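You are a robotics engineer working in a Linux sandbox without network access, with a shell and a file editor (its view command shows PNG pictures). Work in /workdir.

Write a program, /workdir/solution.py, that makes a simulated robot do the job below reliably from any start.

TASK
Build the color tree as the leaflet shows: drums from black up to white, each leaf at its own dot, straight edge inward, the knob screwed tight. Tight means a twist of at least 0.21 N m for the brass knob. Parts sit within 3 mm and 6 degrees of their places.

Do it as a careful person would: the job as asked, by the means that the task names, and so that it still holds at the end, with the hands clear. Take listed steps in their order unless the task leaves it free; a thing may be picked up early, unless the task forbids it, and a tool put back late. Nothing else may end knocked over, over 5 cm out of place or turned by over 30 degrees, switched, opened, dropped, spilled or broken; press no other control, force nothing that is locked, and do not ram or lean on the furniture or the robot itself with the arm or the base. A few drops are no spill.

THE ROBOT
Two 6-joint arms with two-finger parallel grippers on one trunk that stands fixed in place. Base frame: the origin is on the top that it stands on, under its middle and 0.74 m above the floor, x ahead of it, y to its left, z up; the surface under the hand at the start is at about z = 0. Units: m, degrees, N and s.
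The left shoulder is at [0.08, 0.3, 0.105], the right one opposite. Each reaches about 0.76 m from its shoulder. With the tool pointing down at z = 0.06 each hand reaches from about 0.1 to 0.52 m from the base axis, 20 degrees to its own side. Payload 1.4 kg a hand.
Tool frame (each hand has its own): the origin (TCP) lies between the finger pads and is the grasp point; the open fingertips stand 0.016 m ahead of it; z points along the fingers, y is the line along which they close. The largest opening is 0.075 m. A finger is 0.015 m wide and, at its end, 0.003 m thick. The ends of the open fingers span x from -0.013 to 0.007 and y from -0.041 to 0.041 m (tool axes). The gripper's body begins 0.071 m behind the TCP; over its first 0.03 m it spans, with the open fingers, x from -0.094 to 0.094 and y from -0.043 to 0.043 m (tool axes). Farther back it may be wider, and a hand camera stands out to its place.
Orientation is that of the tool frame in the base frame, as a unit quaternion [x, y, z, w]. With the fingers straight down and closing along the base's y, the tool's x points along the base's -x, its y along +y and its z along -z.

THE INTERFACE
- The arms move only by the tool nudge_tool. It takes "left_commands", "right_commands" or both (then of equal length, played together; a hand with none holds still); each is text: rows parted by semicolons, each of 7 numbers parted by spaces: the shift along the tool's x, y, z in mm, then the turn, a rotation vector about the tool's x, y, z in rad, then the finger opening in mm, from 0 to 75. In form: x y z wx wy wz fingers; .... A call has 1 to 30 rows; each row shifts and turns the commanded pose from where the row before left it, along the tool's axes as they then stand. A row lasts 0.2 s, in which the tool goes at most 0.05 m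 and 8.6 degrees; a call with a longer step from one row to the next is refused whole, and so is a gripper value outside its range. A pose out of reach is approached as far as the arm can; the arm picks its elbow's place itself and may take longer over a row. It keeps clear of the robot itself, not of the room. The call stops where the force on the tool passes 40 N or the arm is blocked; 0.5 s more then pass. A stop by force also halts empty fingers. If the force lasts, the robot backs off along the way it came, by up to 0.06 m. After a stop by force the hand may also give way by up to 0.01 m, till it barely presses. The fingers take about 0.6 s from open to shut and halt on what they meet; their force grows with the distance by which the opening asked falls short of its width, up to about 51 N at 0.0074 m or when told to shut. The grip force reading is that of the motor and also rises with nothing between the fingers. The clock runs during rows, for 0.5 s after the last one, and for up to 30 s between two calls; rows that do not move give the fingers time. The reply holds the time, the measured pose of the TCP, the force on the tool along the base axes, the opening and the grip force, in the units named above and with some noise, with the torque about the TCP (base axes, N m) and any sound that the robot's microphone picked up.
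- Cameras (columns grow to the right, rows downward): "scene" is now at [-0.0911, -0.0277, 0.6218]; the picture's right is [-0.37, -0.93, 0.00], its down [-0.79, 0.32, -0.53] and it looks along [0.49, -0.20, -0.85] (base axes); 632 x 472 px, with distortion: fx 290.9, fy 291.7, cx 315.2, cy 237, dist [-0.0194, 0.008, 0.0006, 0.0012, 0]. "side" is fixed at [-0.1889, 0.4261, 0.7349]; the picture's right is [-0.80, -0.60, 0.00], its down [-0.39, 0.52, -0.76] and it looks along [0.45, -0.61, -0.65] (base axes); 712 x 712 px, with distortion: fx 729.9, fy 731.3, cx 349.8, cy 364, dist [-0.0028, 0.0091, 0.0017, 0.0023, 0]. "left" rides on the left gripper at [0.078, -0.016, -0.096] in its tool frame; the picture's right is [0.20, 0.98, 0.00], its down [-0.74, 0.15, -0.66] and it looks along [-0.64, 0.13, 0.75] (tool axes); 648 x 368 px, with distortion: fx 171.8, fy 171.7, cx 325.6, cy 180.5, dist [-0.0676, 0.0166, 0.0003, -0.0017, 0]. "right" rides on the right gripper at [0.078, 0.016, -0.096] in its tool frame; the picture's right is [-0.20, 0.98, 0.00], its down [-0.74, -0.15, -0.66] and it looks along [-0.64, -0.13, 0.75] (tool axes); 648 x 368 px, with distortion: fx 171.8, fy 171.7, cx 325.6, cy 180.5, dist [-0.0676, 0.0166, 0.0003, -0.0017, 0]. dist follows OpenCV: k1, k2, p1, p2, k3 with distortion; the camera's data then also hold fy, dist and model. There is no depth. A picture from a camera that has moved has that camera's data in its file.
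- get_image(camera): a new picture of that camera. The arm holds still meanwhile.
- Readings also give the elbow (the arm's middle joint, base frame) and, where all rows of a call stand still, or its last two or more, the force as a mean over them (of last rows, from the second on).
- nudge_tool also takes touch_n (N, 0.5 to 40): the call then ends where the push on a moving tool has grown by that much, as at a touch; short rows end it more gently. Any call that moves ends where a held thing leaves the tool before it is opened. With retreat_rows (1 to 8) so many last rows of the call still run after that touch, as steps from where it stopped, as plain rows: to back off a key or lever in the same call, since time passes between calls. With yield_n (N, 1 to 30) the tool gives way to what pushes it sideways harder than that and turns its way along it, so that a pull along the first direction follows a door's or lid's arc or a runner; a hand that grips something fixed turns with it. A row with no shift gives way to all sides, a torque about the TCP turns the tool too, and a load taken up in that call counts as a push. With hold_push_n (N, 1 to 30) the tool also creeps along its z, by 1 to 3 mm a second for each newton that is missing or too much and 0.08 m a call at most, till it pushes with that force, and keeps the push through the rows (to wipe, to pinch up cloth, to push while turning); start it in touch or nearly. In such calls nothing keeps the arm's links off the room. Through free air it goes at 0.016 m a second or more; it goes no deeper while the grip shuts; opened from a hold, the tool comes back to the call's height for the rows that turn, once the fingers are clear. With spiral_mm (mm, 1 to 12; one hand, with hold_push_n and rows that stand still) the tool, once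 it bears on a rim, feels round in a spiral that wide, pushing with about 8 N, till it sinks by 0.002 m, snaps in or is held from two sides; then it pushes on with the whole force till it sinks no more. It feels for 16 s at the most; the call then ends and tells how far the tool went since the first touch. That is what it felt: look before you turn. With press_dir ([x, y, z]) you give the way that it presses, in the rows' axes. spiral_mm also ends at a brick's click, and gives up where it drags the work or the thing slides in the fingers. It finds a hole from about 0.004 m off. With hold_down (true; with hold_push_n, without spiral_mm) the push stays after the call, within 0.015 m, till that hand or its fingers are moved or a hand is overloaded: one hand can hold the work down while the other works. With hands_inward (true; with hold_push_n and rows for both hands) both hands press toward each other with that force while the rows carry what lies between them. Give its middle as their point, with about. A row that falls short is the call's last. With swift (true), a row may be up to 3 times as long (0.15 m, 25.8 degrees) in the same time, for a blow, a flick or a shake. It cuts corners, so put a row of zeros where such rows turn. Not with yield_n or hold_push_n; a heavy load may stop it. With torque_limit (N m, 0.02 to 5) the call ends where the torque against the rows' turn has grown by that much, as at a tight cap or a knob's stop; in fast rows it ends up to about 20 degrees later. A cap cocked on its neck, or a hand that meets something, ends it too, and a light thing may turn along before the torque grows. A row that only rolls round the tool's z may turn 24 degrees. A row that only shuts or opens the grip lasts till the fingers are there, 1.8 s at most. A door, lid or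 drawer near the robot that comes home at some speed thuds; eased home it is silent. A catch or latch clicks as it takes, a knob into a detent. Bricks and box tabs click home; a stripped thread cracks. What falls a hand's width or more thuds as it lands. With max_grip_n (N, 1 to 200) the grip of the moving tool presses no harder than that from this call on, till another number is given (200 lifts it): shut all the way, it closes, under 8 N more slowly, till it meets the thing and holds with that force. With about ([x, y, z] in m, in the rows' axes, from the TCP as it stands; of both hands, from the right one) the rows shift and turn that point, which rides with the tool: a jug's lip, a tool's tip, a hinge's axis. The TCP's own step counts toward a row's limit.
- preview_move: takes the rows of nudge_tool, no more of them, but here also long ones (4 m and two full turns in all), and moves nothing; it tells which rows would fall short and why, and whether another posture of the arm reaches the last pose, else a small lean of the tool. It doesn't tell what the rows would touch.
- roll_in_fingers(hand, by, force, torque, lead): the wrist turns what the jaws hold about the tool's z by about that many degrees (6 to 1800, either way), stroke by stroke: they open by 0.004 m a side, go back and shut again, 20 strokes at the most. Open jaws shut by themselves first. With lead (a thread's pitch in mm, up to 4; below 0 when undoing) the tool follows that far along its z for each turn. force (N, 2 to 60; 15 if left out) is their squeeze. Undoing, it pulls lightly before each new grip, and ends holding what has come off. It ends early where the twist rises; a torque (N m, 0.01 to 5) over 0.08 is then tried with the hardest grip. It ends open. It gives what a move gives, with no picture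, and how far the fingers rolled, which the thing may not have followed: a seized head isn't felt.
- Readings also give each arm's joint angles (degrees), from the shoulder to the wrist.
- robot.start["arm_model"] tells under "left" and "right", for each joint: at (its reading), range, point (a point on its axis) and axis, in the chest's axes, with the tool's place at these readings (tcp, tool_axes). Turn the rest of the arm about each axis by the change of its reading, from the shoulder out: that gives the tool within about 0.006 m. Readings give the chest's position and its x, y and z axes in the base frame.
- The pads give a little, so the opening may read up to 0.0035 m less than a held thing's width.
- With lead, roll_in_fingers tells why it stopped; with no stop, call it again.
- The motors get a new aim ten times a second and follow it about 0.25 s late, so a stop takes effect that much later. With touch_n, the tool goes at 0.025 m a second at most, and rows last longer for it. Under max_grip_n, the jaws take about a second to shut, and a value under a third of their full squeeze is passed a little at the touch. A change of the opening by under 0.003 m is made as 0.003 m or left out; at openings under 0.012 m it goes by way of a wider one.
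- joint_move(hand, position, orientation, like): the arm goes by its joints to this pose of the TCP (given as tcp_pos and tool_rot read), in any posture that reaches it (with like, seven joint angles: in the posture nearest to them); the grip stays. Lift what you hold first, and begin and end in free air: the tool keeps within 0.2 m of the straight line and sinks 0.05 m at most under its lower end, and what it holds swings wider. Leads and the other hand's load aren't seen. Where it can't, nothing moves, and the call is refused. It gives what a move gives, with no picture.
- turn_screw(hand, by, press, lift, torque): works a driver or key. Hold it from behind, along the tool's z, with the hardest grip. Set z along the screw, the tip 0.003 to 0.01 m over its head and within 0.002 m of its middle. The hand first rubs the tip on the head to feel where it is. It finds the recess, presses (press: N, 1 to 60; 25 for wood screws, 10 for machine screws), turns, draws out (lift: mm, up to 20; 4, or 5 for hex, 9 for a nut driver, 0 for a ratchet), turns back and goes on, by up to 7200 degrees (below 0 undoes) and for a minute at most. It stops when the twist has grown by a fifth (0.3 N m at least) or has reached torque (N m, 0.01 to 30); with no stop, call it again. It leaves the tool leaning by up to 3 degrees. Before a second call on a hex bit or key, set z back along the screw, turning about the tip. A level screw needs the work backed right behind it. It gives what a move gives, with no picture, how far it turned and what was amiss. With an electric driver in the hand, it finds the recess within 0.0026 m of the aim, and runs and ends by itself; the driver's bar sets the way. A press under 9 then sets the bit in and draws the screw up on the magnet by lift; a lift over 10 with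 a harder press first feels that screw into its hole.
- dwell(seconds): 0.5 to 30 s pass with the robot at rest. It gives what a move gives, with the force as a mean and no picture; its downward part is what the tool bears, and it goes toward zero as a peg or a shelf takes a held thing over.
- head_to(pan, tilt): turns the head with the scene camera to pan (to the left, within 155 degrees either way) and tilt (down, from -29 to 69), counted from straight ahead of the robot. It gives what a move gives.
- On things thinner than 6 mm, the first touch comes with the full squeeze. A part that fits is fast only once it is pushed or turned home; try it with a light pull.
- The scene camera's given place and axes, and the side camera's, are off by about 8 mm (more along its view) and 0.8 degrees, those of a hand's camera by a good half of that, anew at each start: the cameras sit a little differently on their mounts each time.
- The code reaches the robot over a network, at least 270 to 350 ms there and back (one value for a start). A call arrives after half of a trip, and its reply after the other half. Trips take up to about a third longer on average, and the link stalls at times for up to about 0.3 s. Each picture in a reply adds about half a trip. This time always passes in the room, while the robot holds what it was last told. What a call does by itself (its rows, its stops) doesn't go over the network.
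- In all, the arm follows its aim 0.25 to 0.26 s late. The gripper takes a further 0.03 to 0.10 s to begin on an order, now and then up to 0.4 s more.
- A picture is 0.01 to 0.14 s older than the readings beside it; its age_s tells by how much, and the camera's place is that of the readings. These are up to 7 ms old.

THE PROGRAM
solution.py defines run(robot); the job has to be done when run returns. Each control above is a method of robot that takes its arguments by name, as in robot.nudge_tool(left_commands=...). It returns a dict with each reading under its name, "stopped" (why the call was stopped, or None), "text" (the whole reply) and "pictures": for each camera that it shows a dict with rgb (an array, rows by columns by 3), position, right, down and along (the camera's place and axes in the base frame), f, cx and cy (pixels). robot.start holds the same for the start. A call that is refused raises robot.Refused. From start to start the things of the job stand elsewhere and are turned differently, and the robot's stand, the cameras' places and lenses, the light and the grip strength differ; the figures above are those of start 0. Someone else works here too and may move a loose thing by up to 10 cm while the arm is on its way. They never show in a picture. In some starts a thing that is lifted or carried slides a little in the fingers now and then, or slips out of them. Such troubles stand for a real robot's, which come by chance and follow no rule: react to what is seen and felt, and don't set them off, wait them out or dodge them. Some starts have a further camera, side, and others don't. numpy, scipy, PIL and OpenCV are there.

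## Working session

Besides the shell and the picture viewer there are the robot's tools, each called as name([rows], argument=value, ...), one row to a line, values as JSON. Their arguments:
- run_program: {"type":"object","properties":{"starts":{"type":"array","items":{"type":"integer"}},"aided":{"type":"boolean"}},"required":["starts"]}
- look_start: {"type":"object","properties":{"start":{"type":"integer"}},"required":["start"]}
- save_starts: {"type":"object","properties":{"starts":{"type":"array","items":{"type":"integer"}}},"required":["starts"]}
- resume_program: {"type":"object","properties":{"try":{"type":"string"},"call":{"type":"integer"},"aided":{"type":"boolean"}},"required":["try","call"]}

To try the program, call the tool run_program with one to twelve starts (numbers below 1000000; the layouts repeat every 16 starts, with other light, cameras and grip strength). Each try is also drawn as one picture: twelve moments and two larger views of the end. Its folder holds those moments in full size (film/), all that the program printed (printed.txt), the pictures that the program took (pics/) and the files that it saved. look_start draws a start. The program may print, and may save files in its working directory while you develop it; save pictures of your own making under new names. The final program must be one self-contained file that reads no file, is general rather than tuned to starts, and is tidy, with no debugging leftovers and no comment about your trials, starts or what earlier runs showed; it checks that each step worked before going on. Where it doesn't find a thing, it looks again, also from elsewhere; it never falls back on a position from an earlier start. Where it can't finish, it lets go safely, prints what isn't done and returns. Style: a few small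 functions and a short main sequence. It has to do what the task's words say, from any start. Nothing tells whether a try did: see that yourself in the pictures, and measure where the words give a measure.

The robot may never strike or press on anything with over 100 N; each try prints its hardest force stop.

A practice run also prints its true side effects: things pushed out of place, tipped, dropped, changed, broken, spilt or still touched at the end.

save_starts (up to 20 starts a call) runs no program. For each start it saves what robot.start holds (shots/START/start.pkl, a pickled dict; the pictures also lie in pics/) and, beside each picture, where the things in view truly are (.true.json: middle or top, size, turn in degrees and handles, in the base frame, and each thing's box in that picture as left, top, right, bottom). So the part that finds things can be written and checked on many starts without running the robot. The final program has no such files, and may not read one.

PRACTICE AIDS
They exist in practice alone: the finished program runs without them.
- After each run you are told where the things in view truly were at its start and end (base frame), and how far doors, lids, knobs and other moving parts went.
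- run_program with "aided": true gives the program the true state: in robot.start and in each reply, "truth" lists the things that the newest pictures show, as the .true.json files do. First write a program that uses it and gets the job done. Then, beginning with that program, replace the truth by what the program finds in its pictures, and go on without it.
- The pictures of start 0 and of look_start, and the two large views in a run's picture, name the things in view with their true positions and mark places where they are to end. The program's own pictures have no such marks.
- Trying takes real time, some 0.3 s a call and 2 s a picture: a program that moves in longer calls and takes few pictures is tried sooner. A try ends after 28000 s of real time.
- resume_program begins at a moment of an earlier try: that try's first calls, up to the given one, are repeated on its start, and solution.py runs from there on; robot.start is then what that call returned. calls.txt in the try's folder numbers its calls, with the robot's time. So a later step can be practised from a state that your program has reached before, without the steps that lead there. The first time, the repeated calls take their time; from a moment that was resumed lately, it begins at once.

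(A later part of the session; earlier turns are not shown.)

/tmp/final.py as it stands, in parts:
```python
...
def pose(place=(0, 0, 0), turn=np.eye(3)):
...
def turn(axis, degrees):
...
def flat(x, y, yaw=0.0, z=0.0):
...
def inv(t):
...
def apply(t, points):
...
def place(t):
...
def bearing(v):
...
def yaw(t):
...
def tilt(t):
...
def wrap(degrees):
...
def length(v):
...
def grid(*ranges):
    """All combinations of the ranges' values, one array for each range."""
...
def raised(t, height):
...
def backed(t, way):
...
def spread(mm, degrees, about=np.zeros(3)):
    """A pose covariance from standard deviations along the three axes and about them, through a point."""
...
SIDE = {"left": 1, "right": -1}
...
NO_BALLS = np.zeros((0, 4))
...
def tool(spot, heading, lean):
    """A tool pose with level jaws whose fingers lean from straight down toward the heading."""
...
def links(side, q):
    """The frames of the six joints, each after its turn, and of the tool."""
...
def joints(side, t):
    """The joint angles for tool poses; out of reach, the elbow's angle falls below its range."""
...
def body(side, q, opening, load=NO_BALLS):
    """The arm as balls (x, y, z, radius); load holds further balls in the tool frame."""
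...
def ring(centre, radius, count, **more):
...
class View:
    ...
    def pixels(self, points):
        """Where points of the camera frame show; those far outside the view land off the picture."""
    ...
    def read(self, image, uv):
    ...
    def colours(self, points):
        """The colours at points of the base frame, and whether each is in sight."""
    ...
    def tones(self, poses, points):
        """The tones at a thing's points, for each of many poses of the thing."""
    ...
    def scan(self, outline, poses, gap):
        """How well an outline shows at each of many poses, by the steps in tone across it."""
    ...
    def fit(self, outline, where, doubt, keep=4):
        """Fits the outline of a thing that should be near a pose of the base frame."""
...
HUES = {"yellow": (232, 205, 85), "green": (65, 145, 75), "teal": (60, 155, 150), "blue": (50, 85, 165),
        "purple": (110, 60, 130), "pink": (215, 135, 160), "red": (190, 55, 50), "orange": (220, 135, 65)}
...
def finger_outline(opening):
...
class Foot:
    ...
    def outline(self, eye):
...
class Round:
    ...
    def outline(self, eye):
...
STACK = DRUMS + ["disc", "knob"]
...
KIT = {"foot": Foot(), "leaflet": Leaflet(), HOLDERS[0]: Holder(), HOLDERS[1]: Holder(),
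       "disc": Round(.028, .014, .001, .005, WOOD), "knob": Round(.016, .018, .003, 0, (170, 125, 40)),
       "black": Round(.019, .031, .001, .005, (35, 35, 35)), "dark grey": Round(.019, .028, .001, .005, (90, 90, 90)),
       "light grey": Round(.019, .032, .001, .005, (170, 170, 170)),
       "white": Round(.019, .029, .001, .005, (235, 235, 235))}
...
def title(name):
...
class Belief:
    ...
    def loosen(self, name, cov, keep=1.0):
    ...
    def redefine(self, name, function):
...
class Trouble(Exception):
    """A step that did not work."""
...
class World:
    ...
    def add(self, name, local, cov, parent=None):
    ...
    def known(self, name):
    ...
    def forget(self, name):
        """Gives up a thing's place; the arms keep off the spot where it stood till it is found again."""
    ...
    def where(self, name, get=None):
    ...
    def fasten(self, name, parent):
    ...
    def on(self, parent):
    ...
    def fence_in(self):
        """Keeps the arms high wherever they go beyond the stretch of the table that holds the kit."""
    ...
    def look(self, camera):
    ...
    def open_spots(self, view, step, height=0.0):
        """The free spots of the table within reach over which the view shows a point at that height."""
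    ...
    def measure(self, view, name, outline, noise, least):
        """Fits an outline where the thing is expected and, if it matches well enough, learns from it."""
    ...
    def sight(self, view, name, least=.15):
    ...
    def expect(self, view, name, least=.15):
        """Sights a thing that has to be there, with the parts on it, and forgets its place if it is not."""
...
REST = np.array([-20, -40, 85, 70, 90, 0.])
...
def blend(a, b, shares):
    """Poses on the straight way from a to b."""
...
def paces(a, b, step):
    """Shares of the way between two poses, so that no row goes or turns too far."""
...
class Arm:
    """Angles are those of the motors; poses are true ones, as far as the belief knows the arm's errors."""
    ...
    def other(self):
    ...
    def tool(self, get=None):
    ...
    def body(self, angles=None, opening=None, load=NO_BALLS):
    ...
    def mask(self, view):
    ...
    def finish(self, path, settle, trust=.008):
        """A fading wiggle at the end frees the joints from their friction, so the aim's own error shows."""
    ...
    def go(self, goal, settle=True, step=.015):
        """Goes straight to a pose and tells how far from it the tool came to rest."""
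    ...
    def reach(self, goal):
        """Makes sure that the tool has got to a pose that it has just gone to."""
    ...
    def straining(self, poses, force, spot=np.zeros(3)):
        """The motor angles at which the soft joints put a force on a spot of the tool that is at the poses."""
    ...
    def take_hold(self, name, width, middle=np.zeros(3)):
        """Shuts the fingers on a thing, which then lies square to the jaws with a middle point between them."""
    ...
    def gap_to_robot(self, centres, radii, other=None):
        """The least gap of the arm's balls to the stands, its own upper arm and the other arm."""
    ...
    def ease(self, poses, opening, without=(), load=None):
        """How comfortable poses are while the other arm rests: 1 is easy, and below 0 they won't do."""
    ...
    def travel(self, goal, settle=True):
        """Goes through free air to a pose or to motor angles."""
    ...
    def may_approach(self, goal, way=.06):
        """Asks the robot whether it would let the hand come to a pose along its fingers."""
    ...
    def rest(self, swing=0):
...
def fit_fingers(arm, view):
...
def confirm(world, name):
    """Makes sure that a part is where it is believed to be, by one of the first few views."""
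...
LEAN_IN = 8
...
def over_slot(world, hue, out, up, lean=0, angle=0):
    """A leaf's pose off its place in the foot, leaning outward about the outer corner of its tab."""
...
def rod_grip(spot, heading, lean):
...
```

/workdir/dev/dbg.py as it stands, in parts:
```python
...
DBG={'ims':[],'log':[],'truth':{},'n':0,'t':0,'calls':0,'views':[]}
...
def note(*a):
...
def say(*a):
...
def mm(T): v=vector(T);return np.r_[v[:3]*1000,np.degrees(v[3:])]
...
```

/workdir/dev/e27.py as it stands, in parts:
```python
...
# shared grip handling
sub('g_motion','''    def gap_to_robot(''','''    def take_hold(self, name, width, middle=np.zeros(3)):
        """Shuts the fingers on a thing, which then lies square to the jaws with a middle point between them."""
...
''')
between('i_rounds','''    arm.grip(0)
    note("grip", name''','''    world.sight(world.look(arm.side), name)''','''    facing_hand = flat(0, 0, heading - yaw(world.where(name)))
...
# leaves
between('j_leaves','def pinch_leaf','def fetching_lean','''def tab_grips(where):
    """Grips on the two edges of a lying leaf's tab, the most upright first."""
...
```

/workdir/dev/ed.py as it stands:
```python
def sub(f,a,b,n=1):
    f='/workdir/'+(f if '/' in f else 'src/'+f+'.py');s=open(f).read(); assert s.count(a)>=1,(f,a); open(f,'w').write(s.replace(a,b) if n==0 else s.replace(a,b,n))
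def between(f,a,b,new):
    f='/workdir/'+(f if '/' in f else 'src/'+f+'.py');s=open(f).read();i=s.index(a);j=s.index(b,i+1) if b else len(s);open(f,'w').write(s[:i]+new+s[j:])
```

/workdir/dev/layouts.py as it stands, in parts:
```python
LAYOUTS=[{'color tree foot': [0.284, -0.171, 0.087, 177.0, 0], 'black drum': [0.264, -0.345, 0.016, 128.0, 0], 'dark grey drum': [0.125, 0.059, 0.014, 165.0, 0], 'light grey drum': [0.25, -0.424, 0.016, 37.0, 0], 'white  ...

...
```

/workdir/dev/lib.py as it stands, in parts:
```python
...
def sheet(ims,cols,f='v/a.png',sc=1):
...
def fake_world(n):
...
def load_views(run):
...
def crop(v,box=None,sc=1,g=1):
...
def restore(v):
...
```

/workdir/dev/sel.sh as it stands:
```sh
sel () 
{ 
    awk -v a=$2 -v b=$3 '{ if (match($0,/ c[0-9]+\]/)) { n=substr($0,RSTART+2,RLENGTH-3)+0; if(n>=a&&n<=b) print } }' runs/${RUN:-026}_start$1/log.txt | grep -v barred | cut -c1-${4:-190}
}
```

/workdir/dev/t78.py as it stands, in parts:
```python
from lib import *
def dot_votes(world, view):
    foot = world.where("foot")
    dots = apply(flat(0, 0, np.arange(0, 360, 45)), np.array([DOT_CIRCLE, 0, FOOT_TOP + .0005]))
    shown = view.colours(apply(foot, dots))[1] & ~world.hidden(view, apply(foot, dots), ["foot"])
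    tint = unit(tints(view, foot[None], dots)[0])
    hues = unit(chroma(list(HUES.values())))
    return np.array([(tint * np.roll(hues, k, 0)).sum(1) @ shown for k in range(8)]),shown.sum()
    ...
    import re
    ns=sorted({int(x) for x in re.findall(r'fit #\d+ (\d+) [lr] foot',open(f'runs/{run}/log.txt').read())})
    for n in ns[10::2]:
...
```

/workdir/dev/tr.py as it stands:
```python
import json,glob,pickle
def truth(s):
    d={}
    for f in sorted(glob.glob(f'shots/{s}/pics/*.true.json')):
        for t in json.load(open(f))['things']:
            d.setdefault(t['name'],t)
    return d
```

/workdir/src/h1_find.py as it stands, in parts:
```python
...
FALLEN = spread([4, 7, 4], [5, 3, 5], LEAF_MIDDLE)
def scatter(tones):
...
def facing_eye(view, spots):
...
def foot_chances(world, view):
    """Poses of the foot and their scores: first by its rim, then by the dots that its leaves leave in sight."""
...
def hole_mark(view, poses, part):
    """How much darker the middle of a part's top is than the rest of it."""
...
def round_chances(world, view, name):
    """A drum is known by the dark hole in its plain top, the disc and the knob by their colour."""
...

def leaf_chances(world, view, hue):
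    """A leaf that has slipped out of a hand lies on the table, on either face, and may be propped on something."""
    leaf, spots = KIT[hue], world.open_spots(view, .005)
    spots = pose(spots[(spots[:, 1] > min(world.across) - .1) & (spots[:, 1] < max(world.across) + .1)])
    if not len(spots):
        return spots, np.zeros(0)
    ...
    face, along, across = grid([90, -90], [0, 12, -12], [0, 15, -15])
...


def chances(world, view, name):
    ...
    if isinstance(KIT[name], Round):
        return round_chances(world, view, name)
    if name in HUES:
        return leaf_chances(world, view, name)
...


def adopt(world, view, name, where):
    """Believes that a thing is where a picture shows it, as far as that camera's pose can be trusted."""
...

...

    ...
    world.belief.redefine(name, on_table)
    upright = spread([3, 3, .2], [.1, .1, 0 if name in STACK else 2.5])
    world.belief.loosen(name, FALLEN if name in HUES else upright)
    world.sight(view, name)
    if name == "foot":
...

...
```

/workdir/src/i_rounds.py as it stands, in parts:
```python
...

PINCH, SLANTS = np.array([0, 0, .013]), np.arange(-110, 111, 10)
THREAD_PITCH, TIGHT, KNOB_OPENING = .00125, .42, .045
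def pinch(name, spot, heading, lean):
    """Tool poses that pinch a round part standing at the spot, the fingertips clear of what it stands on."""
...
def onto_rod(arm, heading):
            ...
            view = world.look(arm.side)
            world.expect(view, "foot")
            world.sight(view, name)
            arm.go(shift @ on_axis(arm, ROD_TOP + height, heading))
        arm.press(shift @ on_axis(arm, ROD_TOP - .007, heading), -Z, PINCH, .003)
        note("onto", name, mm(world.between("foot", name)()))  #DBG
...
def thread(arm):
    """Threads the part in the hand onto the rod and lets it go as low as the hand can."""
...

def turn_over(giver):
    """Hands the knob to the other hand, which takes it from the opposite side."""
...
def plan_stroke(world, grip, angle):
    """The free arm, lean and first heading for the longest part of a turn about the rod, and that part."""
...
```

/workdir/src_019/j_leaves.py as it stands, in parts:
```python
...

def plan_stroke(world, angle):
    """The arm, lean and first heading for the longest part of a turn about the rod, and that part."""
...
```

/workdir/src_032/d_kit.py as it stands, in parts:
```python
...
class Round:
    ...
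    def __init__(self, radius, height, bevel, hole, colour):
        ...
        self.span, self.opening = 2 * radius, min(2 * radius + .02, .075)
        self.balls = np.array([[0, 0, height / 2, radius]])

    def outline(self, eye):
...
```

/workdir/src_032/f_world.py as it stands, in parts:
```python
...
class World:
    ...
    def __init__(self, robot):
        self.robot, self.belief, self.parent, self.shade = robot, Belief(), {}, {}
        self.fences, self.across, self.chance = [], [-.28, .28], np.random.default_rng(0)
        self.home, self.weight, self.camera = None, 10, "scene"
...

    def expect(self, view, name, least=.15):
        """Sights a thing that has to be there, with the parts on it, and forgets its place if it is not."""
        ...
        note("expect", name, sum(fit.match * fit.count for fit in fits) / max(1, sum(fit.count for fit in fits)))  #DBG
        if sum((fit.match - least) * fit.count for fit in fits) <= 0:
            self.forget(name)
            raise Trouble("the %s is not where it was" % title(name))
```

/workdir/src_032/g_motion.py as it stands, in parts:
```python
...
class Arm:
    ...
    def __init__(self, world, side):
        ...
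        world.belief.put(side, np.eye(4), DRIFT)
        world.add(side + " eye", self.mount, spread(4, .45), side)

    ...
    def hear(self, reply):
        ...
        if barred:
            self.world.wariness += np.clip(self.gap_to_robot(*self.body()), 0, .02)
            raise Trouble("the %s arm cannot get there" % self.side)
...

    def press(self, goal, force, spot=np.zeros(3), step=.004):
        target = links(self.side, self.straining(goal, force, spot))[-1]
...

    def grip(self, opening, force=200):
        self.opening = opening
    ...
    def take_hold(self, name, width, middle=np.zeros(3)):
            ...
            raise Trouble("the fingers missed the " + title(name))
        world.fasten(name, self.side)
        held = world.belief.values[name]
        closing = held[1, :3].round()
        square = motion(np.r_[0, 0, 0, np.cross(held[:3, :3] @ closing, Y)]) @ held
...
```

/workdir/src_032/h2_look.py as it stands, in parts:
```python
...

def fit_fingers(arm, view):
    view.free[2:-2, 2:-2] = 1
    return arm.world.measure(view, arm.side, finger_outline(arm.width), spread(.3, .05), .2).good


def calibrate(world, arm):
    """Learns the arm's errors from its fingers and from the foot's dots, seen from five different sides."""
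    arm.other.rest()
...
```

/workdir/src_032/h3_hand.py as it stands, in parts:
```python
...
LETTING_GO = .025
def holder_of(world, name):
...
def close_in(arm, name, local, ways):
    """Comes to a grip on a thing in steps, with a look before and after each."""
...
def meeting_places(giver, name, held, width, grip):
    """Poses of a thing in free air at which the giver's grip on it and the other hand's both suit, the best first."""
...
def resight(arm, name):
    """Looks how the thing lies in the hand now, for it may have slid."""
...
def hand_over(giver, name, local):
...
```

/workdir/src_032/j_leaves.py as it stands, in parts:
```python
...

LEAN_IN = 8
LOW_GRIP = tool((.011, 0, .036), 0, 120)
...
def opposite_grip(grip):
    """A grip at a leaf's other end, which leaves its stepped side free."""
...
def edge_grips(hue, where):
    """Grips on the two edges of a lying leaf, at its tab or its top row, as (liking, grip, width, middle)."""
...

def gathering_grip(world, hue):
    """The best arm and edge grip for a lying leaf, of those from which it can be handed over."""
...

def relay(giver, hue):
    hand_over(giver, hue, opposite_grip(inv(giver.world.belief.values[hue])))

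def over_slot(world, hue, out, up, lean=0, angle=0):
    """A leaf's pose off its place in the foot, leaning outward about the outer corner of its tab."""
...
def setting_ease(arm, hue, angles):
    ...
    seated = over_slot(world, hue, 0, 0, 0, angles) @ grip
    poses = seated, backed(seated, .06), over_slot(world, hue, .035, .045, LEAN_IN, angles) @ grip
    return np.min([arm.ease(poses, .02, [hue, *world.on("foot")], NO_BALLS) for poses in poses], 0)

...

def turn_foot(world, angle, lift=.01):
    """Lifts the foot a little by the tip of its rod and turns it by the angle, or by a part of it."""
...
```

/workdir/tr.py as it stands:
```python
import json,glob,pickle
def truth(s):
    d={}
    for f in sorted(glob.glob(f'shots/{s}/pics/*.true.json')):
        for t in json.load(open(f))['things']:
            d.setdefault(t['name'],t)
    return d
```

```bash
cd /workdir/dev; python3 - <<'E'
from ed import *
sub('g_motion','world.add(side + " eye", self.mount, spread(4, .45), side)','world.add(side + " eye", self.mount, spread([4, 4, 6], .45), side)')
between('h2_look','def fit_fingers','def calibrate','''def fit_fingers(arm, view):
    view.free[2:-2, 2:-2] = 1
    arm.world.measure(view, arm.side, finger_outline(arm.width), spread(.3, .05), .3)
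    arm.mask(view)


''')
sub('h2_look','''        world.expect(view, "foot")
        fit_fingers(arm, view)
''','''        fit_fingers(arm, view)
        world.expect(view, "foot")
''')
sub('g_motion','np.clip(self.gap_to_robot(*self.body()), 0, .02)','np.clip(self.gap_to_robot(*self.body()), .005, .02)')
sub('j_leaves','''    poses = seated, backed(seated, .06), over_slot(world, hue, .035, .045, LEAN_IN, angles) @ grip
    return np.min([arm.ease(poses, .02, [hue, *world.on("foot")], NO_BALLS) for poses in poses], 0)''','''    leaning = [over_slot(world, hue, out, up, LEAN_IN, angles) @ grip for out, up in ((.035, .045), (0, .013))]
    stages = seated, backed(seated, .06), *leaning
    return np.min([arm.ease(poses, .02, [hue, *world.on("foot")], NO_BALLS) for poses in stages], 0)''')
between('j_leaves','def turn_foot',None,'''def bear_foot(arm, path):
    """Moves with the foot in the fingers; where it gets out of them, it has to be looked for."""
    if not arm.finish(path, True, trust=0) or arm.width < .004:
        arm.world.forget("foot")
        raise Trouble("the rod slipped out of the fingers")


def lift_foot(arm, heading, lean):
    """Takes the rod by its tip and pulls the harder, the less the foot has risen."""
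    world = arm.world
    grip = lambda: rod_grip(place(world.where("foot")), heading, lean)
    arm.other.rest()
    arm.opening = .03
    arm.travel(raised(grip(), .03))
    world.expect(world.look(arm.side), "foot")
    arm.go(grip())
    arm.reach(grip())
    arm.grip(0)
    if not .004 < arm.width < .011:
        raise Trouble("the fingers missed the rod")
    for _ in range(4):
        bear_foot(arm, arm.pressing(raised(grip(), LIFT), world.weight * Z, .01 * Z))
        lacking = LIFT - place(arm.tool())[2] + place(grip())[2]
        note("lift", world.weight, (place(arm.tool()) - place(grip())) * 1000)  #DBG
        if abs(lacking) < .003:
            break
        world.weight = min(world.weight + 300 * lacking, 20)


def turn_foot(world, angle):
    """Lifts the foot a little and turns it by the angle, or by a part of it."""
    arm, lean, heading, angle = plan_stroke(world, lambda *way: rod_grip(place(world.where("foot")), *way), angle)
    note("stroke", arm.side, lean, heading, angle, mm(world.where("foot")))  #DBG
    lift_foot(arm, heading, lean)
    shares = np.linspace(0, 1, int(abs(angle) / 4) + 6)
    spots = place(blend(world.where("foot"), pose(world.home), shares)) + LIFT * Z
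    bear_foot(arm, arm.straining(rod_grip(spots, heading + angle * shares, lean), world.weight * Z, .01 * Z))
    arm.press(rod_grip(world.home, heading + angle, lean), 0 * Z)
    spot = apply(arm.tool(), .01 * Z) * [1, 1, 0]
    world.belief.values["foot"] = flat(*spot[:2], yaw(world.where("foot")) + angle)
    world.belief.loosen("foot", spread([4, 4, 0], [0, 0, 6]))
    for part in world.on("foot"):
        world.belief.loosen(part, spread([.3, .3, 0], [1.5, .5, 0]))
    arm.grip(.03)
    arm.go(raised(arm.tool(), .03), settle=False)
    view = world.look(arm.side)
    world.expect(view, "foot")
    note("turned", angle, world.weight, (place(world.where("foot")) - world.home) * 1000, yaw(world.where("foot")), view.truth.get("color tree foot"))  #DBG


''')
sub('j_leaves','LEAN_IN = 8','LEAN_IN, LIFT = 8, .01')
between('g_motion','    def press(self','    def grip(self','''    def pressing(self, goal, force, spot):
        target = links(self.side, self.straining(goal, force, spot))[-1]
        return joints(self.side, blend(self.aim, target, paces(self.aim, target, self.SLOW)))

    def press(self, goal, force, spot=np.zeros(3)):
        self.finish(self.pressing(goal, force, spot), True, trust=0)

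'''.replace('self.SLOW','.004'))
sub('i_rounds','-Z, PINCH, .003)','-Z, PINCH)')
E
cd ..; grep -n "press(" src/*.py | cut -c1-150; cat > dev/t79.py <<'E'
from lib import *
import re
src=open('dev/t78.py').read();exec(src[src.index('def dot_votes'):src.index('for run')])
run='032_start123';V=load_views(run);ims=[]
ns=sorted({int(x) for x in re.findall(r'fit #\d+ (\d+) [lr] foot',open(f'runs/{run}/log.txt').read())})
for n in ns[10::2]:
    w,view=restore(V[n]);f=w.sight(view,'foot');s,k=dot_votes(w,view)
    if s[1:].max()-s[0]>.2: print(n,s,k,f.match,f.count,w.on('foot'));ims.append(crop(V[n]))
sheet(ims,2)
E
timeout 200 python3 dev/t79.py | head
```

```text
src/g_motion.py:150:    def press(self, goal, force, spot=np.zeros(3)):
src/i_rounds.py:162:        arm.press(shift @ on_axis(arm, ROD_TOP - .007, heading), -Z, PINCH)
src/i_rounds.py:180:    with contextlib.suppress(Trouble):
src/j_leaves.py:92:    arm.press(goal @ inv(held), force[0] * unit(goal[:3, 0] * [1, 1, 0]) + force[1] * Z, apply(held, .03 * X))
src/j_leaves.py:264:    arm.press(rod_grip(world.home, heading + angle, lean), 0 * Z)
src/z_main.py:9:        with contextlib.suppress(Trouble):
src/z_main.py:103:    with contextlib.suppress(Defeat):
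117 [-1.63 -1.92 -1.84 -0.08  1.    1.72  0.52 -0.58] 3 0.2486248932164573 88 ['black', 'dark grey', 'light grey', 'white', 'green', 'teal', 'blue', 'purple']
133 [ 1.31  0.04 -0.41 -1.7  -0.76 -0.53  1.54  1.41] 4 0.15816276603414237 91 ['black', 'dark grey', 'light grey', 'white', 'green', 'teal', 'blue', 'purple']
137 [ 0.96  0.99  1.28 -0.39 -1.15 -1.58  0.11  0.94] 3 0.1612244439620412 89 ['black', 'dark grey', 'light grey', 'white', 'yellow', 'green', 'teal', 'blue', 'purple']
```

```bash
cd /workdir; grep -v "^\[[0-9]*s c[0-9]*\]  *\(left\|right\) at" runs/032_start114/log.txt | tail -32 | cut -c1-150; . dev/sel.sh; RUN=032 sel 114 80 85 150 | grep " at "; cat > dev/t80.py <<'E'
from lib import *
V=load_views('032_start114');ns=[n for n,v in V.items() if 'light grey' not in v['parent'] and n>5]
for n in ns: print(n,V[n]['camera'],V[n]['truth'].get('light grey drum'))
ims=[]
for n in ns:
    w,view=restore(V[n]);uv=view.pixels(apply(inv(view.pose),np.array([.104,-.178,.019])))
    if view.colours(np.array([[.104,-.178,.019]]))[1][0]:
        im=cv2.resize(cv2.getRectSubPix(V[n]['picture']['rgb'][...,::-1].copy(),(100,100),tuple(map(float,uv))),None,fx=3,fy=3,interpolation=cv2.INTER_CUBIC);cv2.putText(im,str(n),(4,14),0,.5,(0,255,255),1);ims.append(im)
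sheet(ims,4,'v/b.png')
E
python3 dev/t80.py | head -30
```

```text
[201s c69] onto dark grey [  -0.7   -0.1  164.6   -0.1    0.1 -156.2]
[204s c70] low dark grey [ 395. -158.  104.]
[208s c73]   fit #51 28 r dark grey 0.36/48  inn [ 0.6 -0.5 -1.3 -0.  -0.1 -0. ]  vs truth [-1.3 -0.9 -1.5]  tilt 0
[208s c73] carry light grey 1.792 right 25 -41.764
[215s c75] twin light grey 0.504 0.393
[215s c75]   fit #52 29 r light grey 0.49/67  inn [-0.9 -0.5 -0.8 -0.   0.   0. ]  vs truth [ 0.1  0.7 -0.8]  tilt 0
[215s c75] expect light grey 0.492
[219s c77] twin light grey 0.471 0.346
[219s c77]   fit #53 30 r light grey 0.47/67  inn [-0.1 -0.2 -0.4  0.1  0.   0. ]  vs truth [ 0.   1.  -0.4]  tilt 0
[219s c77] expect light grey 0.472
[223s c79]   fit #54 31 r light grey 0.42/67  inn [ 0.3  0.1 -0.   0.   0.   0. ]  vs truth [-0.3  1.2 -0. ]  tilt 0
[223s c79] expect light grey 0.423
[225s c80] hold light grey 0.036
[225s c81]   fit #55 32 r light grey 0.43/41  inn [ 0.3  0.1  0.9 -0.1 -0.1 -0. ]  vs truth [-0.2  1.3  0.1]  tilt 0
[230s c83]   ! right ['heard: thud'] stopped in row 5 (right hand): the held thing left the tool; the comma
[230s c83] TROUBLE the light grey drum slipped out of the fingers
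[230s c84]   find light grey -0.34 next -0.53 [ 285. -266.    0.] 130.000
[230s c85]   find light grey -0.16 next -0.22 [237. 454.   0.] -126.000
[235s c87]   find light grey -0.15 next -0.20 [237. 454.   0.] -126.000
[243s c90]   find light grey -0.14 next -0.28 [243. 451.   0.] -126.000
[253s c93]   find light grey -0.27 next -0.31 [ 162. -230.    0.] 135.000
[265s c96]   find light grey -0.25 next -0.28 [201. 487.   0.] -102.000
[273s c99]   find light grey -0.14 next -0.19 [ 300. -707.    0.] 114.000
[282s c102]   find light grey -0.22 next -0.23 [ -3. 502.   0.] -65.000
[291s c105]   find light grey -0.25 next -0.30 [ 465. -755.    0.] 129.000
[302s c108]   find light grey -0.33 next -0.35 [-63.  49.   0.] 53.000
[313s c111]   find light grey -0.26 next -0.29 [  90. -191.    0.] -173.000
[326s c115]   find light grey -0.14 next -0.31 [  87. -161.    0.] 97.000
[343s c119]   find light grey -0.11 next -0.14 [-60. -86.   0.] -59.000
[351s c121] believed retakes 0
[351s c121] true ye181.5 gr347.1 te290.2 bl172.8 pu214.8 pi306.6 re186.1 or346.0 [0.042, 0.071, 0.019, 0.015, 0.007, 0.009]
[351s c121] cpu 23.822
[225s c80]      right at [ 238. -272.   25.] err [-0.2  0.1 -0.1] 0.1 F [-0.2 -0.4 -1. ] M [0.0, -0.04, 0.01] w 0.036 54.600
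[228s c82]      right at [ 227. -261.   72.] err [-1.6  0.3 -4.3] 1.1 F [ 0.7 -1.1 -1.2] M [0.03, 0.0, 0.05] w 0.036 54.700
[230s c83]      right at [ 281. -209.  151.] err [-116.4  -50.9  -72.5] 58.4 F [-1.5 -0.4 -1.5] M [-0.01, -0.03, -0.03] w 0.000 38.600
33 right [0.107, -0.175, 0.019, -127.0, 90]
34 scene [0.104, -0.178, 0.019, 55.0, 90]
35 scene [0.104, -0.178, 0.019, 55.0, 90]
36 scene [0.104, -0.178, 0.019, 55.0, 90]
37 scene [0.104, -0.178, 0.019, 55.0, 90]
38 left [0.104, -0.178, 0.019, 55.0, 90]
39 right [0.104, -0.178, 0.019, 55.0, 90]
40 left [0.104, -0.178, 0.019, 55.0, 90]
41 right [0.104, -0.178, 0.019, 55.0, 90]
42 left [0.104, -0.178, 0.019, 55.0, 90]
43 right [0.104, -0.178, 0.019, 55.0, 90]
44 left [0.104, -0.178, 0.019, 55.0, 90]
45 right [0.104, -0.178, 0.019, 55.0, 90]
46 scene [0.104, -0.178, 0.019, 55.0, 90]
```

View /workdir/v/a.png

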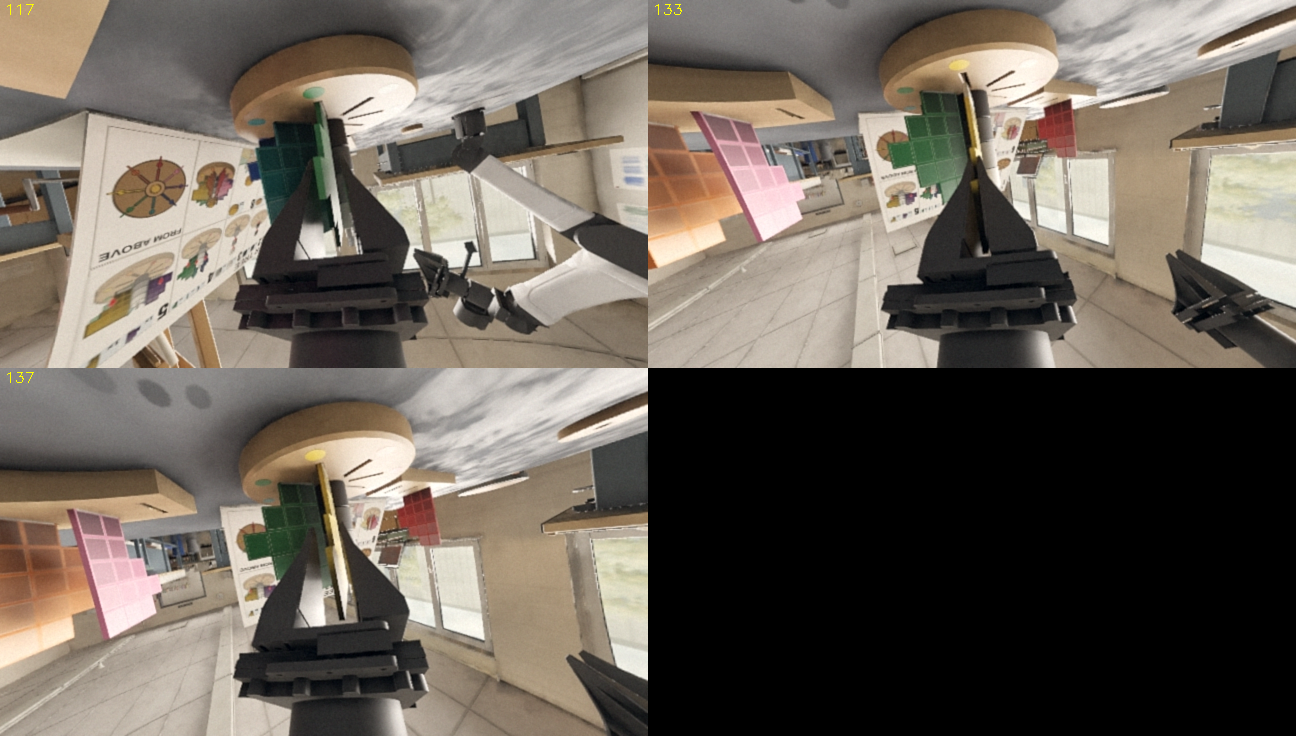

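View /workdir/v/b.png

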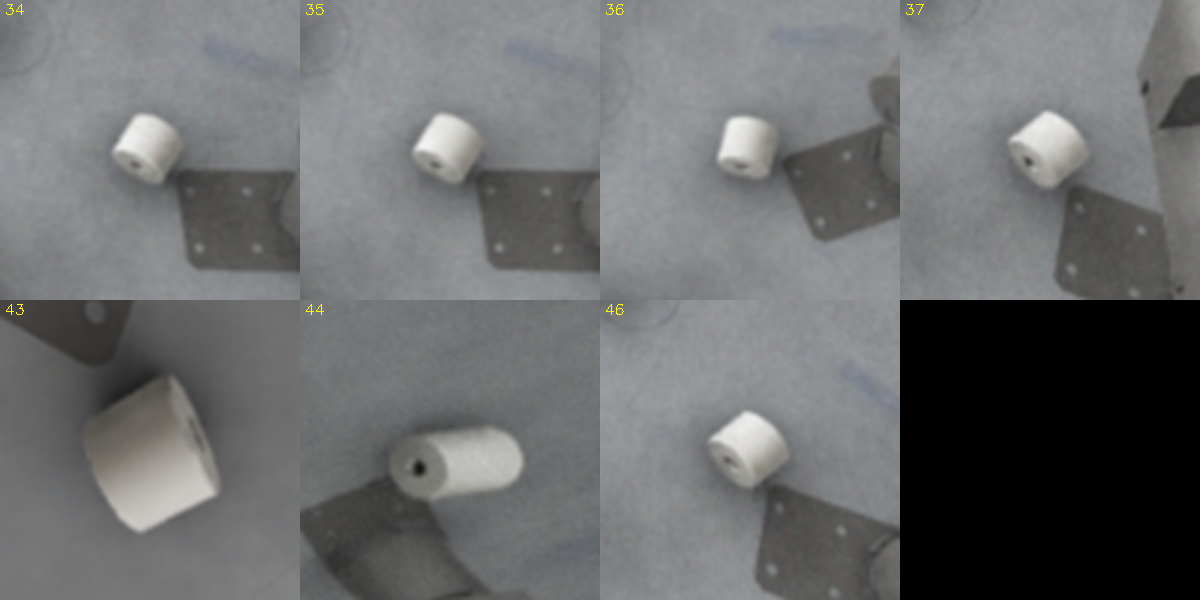

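```bash
cd /workdir; cat > dev/t81.py <<'E'
from lib import *
import re
def dot_scores(world, view):
    poses = world.where("foot") @ flat(0, 0, np.arange(0, 360, 45))
    shown = [world.outline(view, "foot", where) for where in poses]
    return np.array([view.scan(dots, where[None], .004)[0] * len(dots) / 14 if len(dots) else 0 for dots, where in zip(shown, poses)])
for run in sys.argv[1:]:
    V=load_views(run);out=[];fs=[]
    ns=sorted({int(x) for x in re.findall(r'fit #\d+ (\d+) [lr] foot',open(f'runs/{run}/log.txt').read())})
    for n in ns[10::2]+([117] if '123' in run else []):
        w,view=restore(V[n])
        if not w.known('foot'): continue
        w.sight(view,'foot');s=dot_scores(w,view);out.append(s[1:].max()-s[0])
    for n in [n for n,v in V.items() if v['camera']=='scene' and n>40][::3]:
        w,view=restore(V[n]);F=w.where('foot');k=len([h for h in HUES if w.parent.get(h)=='foot']);del w.parent['foot']
        p,s=foot_chances(w,view);b=p[s.argmax()];fs.append(f'{k}:{wrap(yaw(b)-yaw(F)):.0f}/{s.max():.2f}')
    print(run,np.sort(out)[[0,len(out)//2,-3,-2,-1]],*fs)
E
(timeout 400 python3 dev/t81.py 032_start121 032_start112 032_start115 032_start119 > /tmp/a.txt 2>&1 &) ; timeout 400 python3 dev/t81.py 032_start118 032_start122 032_start123 032_start117 2>&1 | head; sleep 5; head /tmp/a.txt
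```

```text
032_start118 [-1.65 -0.9  -0.21 -0.12 -0.07] 0:-3/-0.04 1:138/-0.41 3:1/0.04 4:-113/-0.35 6:2/0.12 7:-142/-0.39
032_start122 [-1.57 -0.98 -0.5  -0.04  0.  ] 0:2/0.29 1:-0/0.34 2:-0/0.25 4:2/0.38 5:2/0.23 6:2/0.27 8:1/0.22
032_start123 [-1.61 -0.78  0.04  0.08  0.08] 0:1/0.42 1:76/-0.33 3:-0/0.16 4:-2/0.22 6:0/0.15 7:96/-0.34
032_start117 [-1.82 -0.82 -0.01  0.02  0.02] 0:-1/0.36 1:-69/-0.30 3:0/0.29 4:0/0.17 6:-0/0.35 7:-1/0.11
032_start121 [-0.93  0.94  1.58  1.64  1.66] 0:-47/0.38 1:-46/0.25 3:-46/0.30 4:-46/0.34 6:-46/0.24 7:69/-0.33
032_start112 [-1.6  -0.96 -0.01  0.01  0.05] 0:-1/0.51 1:-1/0.30 3:-0/0.43 4:-1/0.26 6:-1/0.38 7:-1/0.18
032_start115 [-1.76 -0.81 -0.08 -0.01  0.03] 0:-1/0.47 1:-2/0.16 3:1/0.42 4:-0/0.43 6:-1/0.28 7:-0/0.13
032_start119 [-1.72 -0.83 -0.01 -0.01  0.  ] 0:-0/0.53 1:-1/0.23 3:0/0.42 4:97/-0.37 6:-2/0.31 7:3/0.31
```

```bash
cd /workdir/dev; python3 - <<'E'
from ed import *
# --- the foot's dots
sub('f_world','''        if sum((fit.match - least) * fit.count for fit in fits) <= 0:
''','''        if sum((fit.match - least) * fit.count for fit in fits) <= 0 or name == "foot" and self.dots_differ(view):
''')
sub('f_world','''    def expect(self''','''    def dots_differ(self, view):
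        """The foot's outline repeats from dot to dot: only the colours tell if it is turned by some dots."""
        scores = []
        for where in self.where("foot") @ flat(0, 0, np.arange(0, 360, 45)):
            dots = self.outline(view, "foot", where)
            scores.append(len(dots) and len(dots) * view.scan(dots, where[None], .004)[0])
        note("dots", max(scores[1:]) - scores[0])  #DBG
        return max(scores) > scores[0] + 8

    def expect(self''')
sub('f_world','''self.fences, self.across, self.chance = [], [-.28, .28], np.random.default_rng(0)''','''self.fences, self.across, self.handled, self.chance = [], [-.28, .28], set(), np.random.default_rng(0)''')
sub('g_motion','''        world.fasten(name, self.side)
''','''        world.fasten(name, self.side)
        world.handled.add(name)
''')
# --- lying round parts
sub('d_kit','''        self.balls = np.array([[0, 0, height / 2, radius]])
''','''        self.middle, self.balls = Z * height / 2, np.array([[0, 0, height / 2, radius]])
        self.flipped, self.lying = pose(Z * height, turn(X, 180)), pose(Z * radius, turn(X, -90)) @ pose(-self.middle)
''')
sub('h1_find','''def leaf_chances''','''def rolled_chances(world, view, name):
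    """A round part that has slipped out of a hand may lie on its side: its outline is tried on each blob."""
    part = KIT[name]
    spots = pose(world.open_spots(view, .004, part.radius))
    inner, outer = (view.tones(spots, ring(Z * part.radius, way * part.radius, 12)[:, :3]) for way in (.5, 1.9))
    contrast = np.percentile(length(inner.mean(1, keepdims=True) - outer), 25, axis=1) - .5 * scatter(outer)
    spots, poses = place(spots)[np.argsort(-contrast)], []
    while len(spots) and len(poses) < 36:
        poses += list(facing_eye(view, spots[0]) @ flat(0, 0, np.arange(-165, 0, 30)) @ part.lying)
        spots = spots[length(spots - spots[0]) > .03]
    fits = [view.fit(world.outline(view, name, where), where, rolled(name, 5, 12), 2) for where in poses]
    found = [view.pose @ fit.seen for fit in fits]
    poses = [flat(*apply(where, part.middle)[:2], yaw(where)) @ part.lying for where in found]
    return np.reshape(poses, (-1, 4, 4)), np.array([fit.score / max(fit.count, 45) - .33 for fit in fits])


def rolled(name, mm, degrees):
    return spread([mm, .2, mm], [.1, degrees, 0], KIT[name].middle)


def leaf_chances''')
sub('h1_find','''        return round_chances(world, view, name)
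''','''        poses, scores = round_chances(world, view, name)
        upright = scores.max(initial=0) > 0 or name not in world.handled
        return (poses, scores) if upright else rolled_chances(world, view, name)
''')
sub('h1_find','''    upright = spread([3, 3, .2], [.1, .1, 0 if name in STACK else 2.5])
    world.belief.loosen(name, FALLEN if name in HUES else upright)
''','''    if tilt(where) < 45:
        world.belief.loosen(name, spread([3, 3, .2], [.1, .1, 0 if name in STACK else 2.5]))
    else:
        world.belief.loosen(name, FALLEN if name in HUES else rolled(name, 3, 8))
''')
s=open('/workdir/src/j_leaves.py').read()
def cut(a,b):
    global s
    i=s.index(a);j=s.index(b,i);t=s[i:j];s=s[:i]+s[j:];return t
g=cut('def gathering_grip','def relay');cut('def relay','def over_slot')
open('/workdir/src/j_leaves.py','w').write(s)
open('/workdir/src/h3_hand.py','a').write('''def best_handover(giver, name, held, width):
    """The grip for the other hand that leaves the most places to meet at, and their number."""
    grips = [opposite_grip(held)] if name in HUES else end_grips(name, held)
    counts = [len(meeting_places(giver, name, held, width, grip)) for grip in grips]
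    return grips[np.argmax(counts)], max(counts)


def relay(giver, name):
    hand_over(giver, name, best_handover(giver, name, inv(giver.world.belief.values[name]), giver.width)[0])


def gathering_grip(world, name):
    """The best arm and grip for a lying thing, of those from which it can be handed over."""
    where, plans = world.where(name), []
    grips = edge_grips(name, where) if name in HUES else side_grips(name)
    for arm, (liking, grip, width, middle) in itertools.product(world.arms.values(), grips):
        ease = arm.ease(np.array([where @ grip, backed(where @ grip, .07)]), width + LETTING_GO, [name]).min()
        plans += [(min(ease, .6) + liking, arm, grip, width, middle)] * int(ease > 0)
    for _, arm, grip, width, middle in sorted(plans, key=lambda plan: -plan[0]):
        arm.opening = min(width + LETTING_GO, .075)
        if best_handover(arm, name, grip, width)[1] > 1 and arm.may_approach(where @ grip, .07):
            return arm, grip, width, middle
    raise Trouble("no arm reaches the " + title(name))


def gather(world, name):
    """Picks up a thing that has fallen over; for a leaf, the fingertips rest on the table."""
    arm, grip, width, middle = gathering_grip(world, name)
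    say("gather", name, arm.side, middle[2], mm(world.where(name) @ grip)[:3], 180 - tilt(world.where(name) @ grip))  #DBG
    arm.travel(backed(world.where(name) @ grip, .07))
    close_in(arm, name, backed(grip, .015), (.02, 0))
    arm.go(backed(world.where(name) @ grip, -.006), settle=False, step=.004)
    arm.take_hold(name, width, middle)
    arm.go(raised(arm.tool(), .06), settle=False, step=.008)
    resight(arm, name)


''')
between('i_rounds','def turn_over','def plan_stroke','''def side_grips(name):
    """Grips across a part that lies on its side, as (liking, grip, width, middle)."""
    part = KIT[name]
    for lean, heading in itertools.product(range(-30, 31, 10), (90, -90)):
        grip = inv(part.lying) @ tool(Z * (part.radius + .002), heading, lean) @ pose(-PINCH)
        yield -abs(lean) / 250, grip, part.span, part.middle


def end_grips(name, held):
    """Pinches on the free ends of a part, with the jaws crosswise to those that hold it."""
    grips = pinch(name, np.zeros(3), *grid(bearing(held[:3, 1]) + np.array([0, 180]), [15, 30]))
    return [*KIT[name].flipped @ grips] + [*grips] * int(held[2, 2] > -SIDEWAYS)


def right_way_up(world, name):
    """Passes a part from hand to hand till it is held from above; a fallen knob may have its bore there."""
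    for _ in range(3):
        arm = holder_of(world, name)
        if world.belief.values[name][2, 2] > SIDEWAYS:
            world.belief.redefine(name, lambda get: get(name) @ KIT[name].flipped)
        from_above = world.belief.values[name][2, 2] < -SIDEWAYS
        if from_above and (name != "knob" or hole_mark(world.look(arm.side), world.where(name)[None], KIT[name]) < .4):
            return arm
        relay(arm, name)
    raise Trouble("the %s is not the right way up" % title(name))


def stack(world, name):
    """Brings a drum, the disc or the knob onto the rod."""
    if not world.parent[name]:
        (fetch_round if tilt(world.where(name)) < 45 else gather)(world, name)
    if holder_of(world, name):
        thread(right_way_up(world, name))
    confirm(world, name)


''')
sub('i_rounds','''PINCH, SLANTS = np.array([0, 0, .013]), np.arange(-110, 111, 10)''','''PINCH, SLANTS, SIDEWAYS = np.array([0, 0, .013]), np.arange(-110, 111, 10), np.cos(np.radians(58))''')
E
cd ..; cat > dev/t82.py <<'E'
from lib import *
V=load_views('032_start114')
for n in range(33,47):
    w,view=restore(V[n]);t=time.time();p,s=rolled_chances(w,view,'light grey');c=apply(p,KIT['light grey'].middle);ok=length(c-[.104,-.178,.019])<.02
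    print(n,view.camera,'true',s[ok].max(initial=-9).round(2),yaw(p[ok][s[ok].argmax()]).round() if ok.any() else '','false',s[~ok].max(initial=-9).round(2),c[~ok][s[~ok].argmax()],round(time.time()-t,1))
w,view=restore(V[35]);p,s=rolled_chances(w,view,'light grey');adopt(w,view,'light grey',p[s.argmax()]);w.fence_in()
Arm.may_approach=lambda *a:True
for a in w.arms.values(): a.angles=REST
try: a,g,_,_=gathering_grip(w,'light grey');print(a.side,180-tilt(w.where('light grey')@g),best_handover(a,'light grey',g,.038)[1])
except Trouble as e: print(e)
E
cat > dev/t83.py <<'E'
from lib import *
w=fake_world(4);Arm.may_approach=lambda *a:True
for name in ('white','knob','disc'):
  for side in SIDE: print(name,side,[best_handover(w.arms[side],name,g,sp)[1] for _,g,sp,_ in list(side_grips(name))[::2]])
for run in ('032_start112','032_start118','032_start123','032_start117'):
    V=load_views(run);out=[]
    for n in [n for n,v in V.items() if v['camera']=='scene' and n>60][::6]+[60,61,90]:
        w,view=restore(V[n]);out.append([round(float(rolled_chances(w,view,k)[1].max(initial=-9)),2) for k in ('dark grey',)])
    print(run,*out)
E
(timeout 300 python3 dev/t83.py > /tmp/a.txt 2>&1 &); timeout 300 python3 dev/t82.py 2>&1 | tail -20; sleep 20; tail -12 /tmp/a.txt
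```

```text
33 right true -9.0  false -0.23 [ 0.36 -0.05  0.02] 3.4
34 scene true -9.0  false 0.03 [-0.09 -0.56  0.02] 2.7
35 scene true -9.0  false -0.02 [ 0.28 -0.74  0.02] 2.1
36 scene true -9.0  false -0.1 [-0.08  0.35  0.02] 2.0
37 scene true -9.0  false -0.02 [-0.13  0.59  0.02] 2.0
38 left true -9.0  false -0.1 [-0.02  0.45  0.02] 3.8
39 right true -9.0  false -0.22 [0.34 0.29 0.02] 3.3
40 left true -9.0  false -0.16 [-0.05  0.42  0.02] 3.8
41 right true -9.0  false -0.22 [ 0.08 -0.38  0.02] 3.2
42 left true -9.0  false -0.28 [-0.04  0.16  0.02] 3.7
43 right true -9.0  false -0.16 [ 0.16 -0.39  0.02] 3.6
44 left true -9.0  false -0.26 [ 0.18 -0.08  0.02] 3.5
45 right true -9.0  false -0.24 [0.06 0.2  0.02] 2.4
46 scene true -9.0  false -0.27 [ 0.27 -0.52  0.02] 2.7
no arm reaches the light grey drum
```

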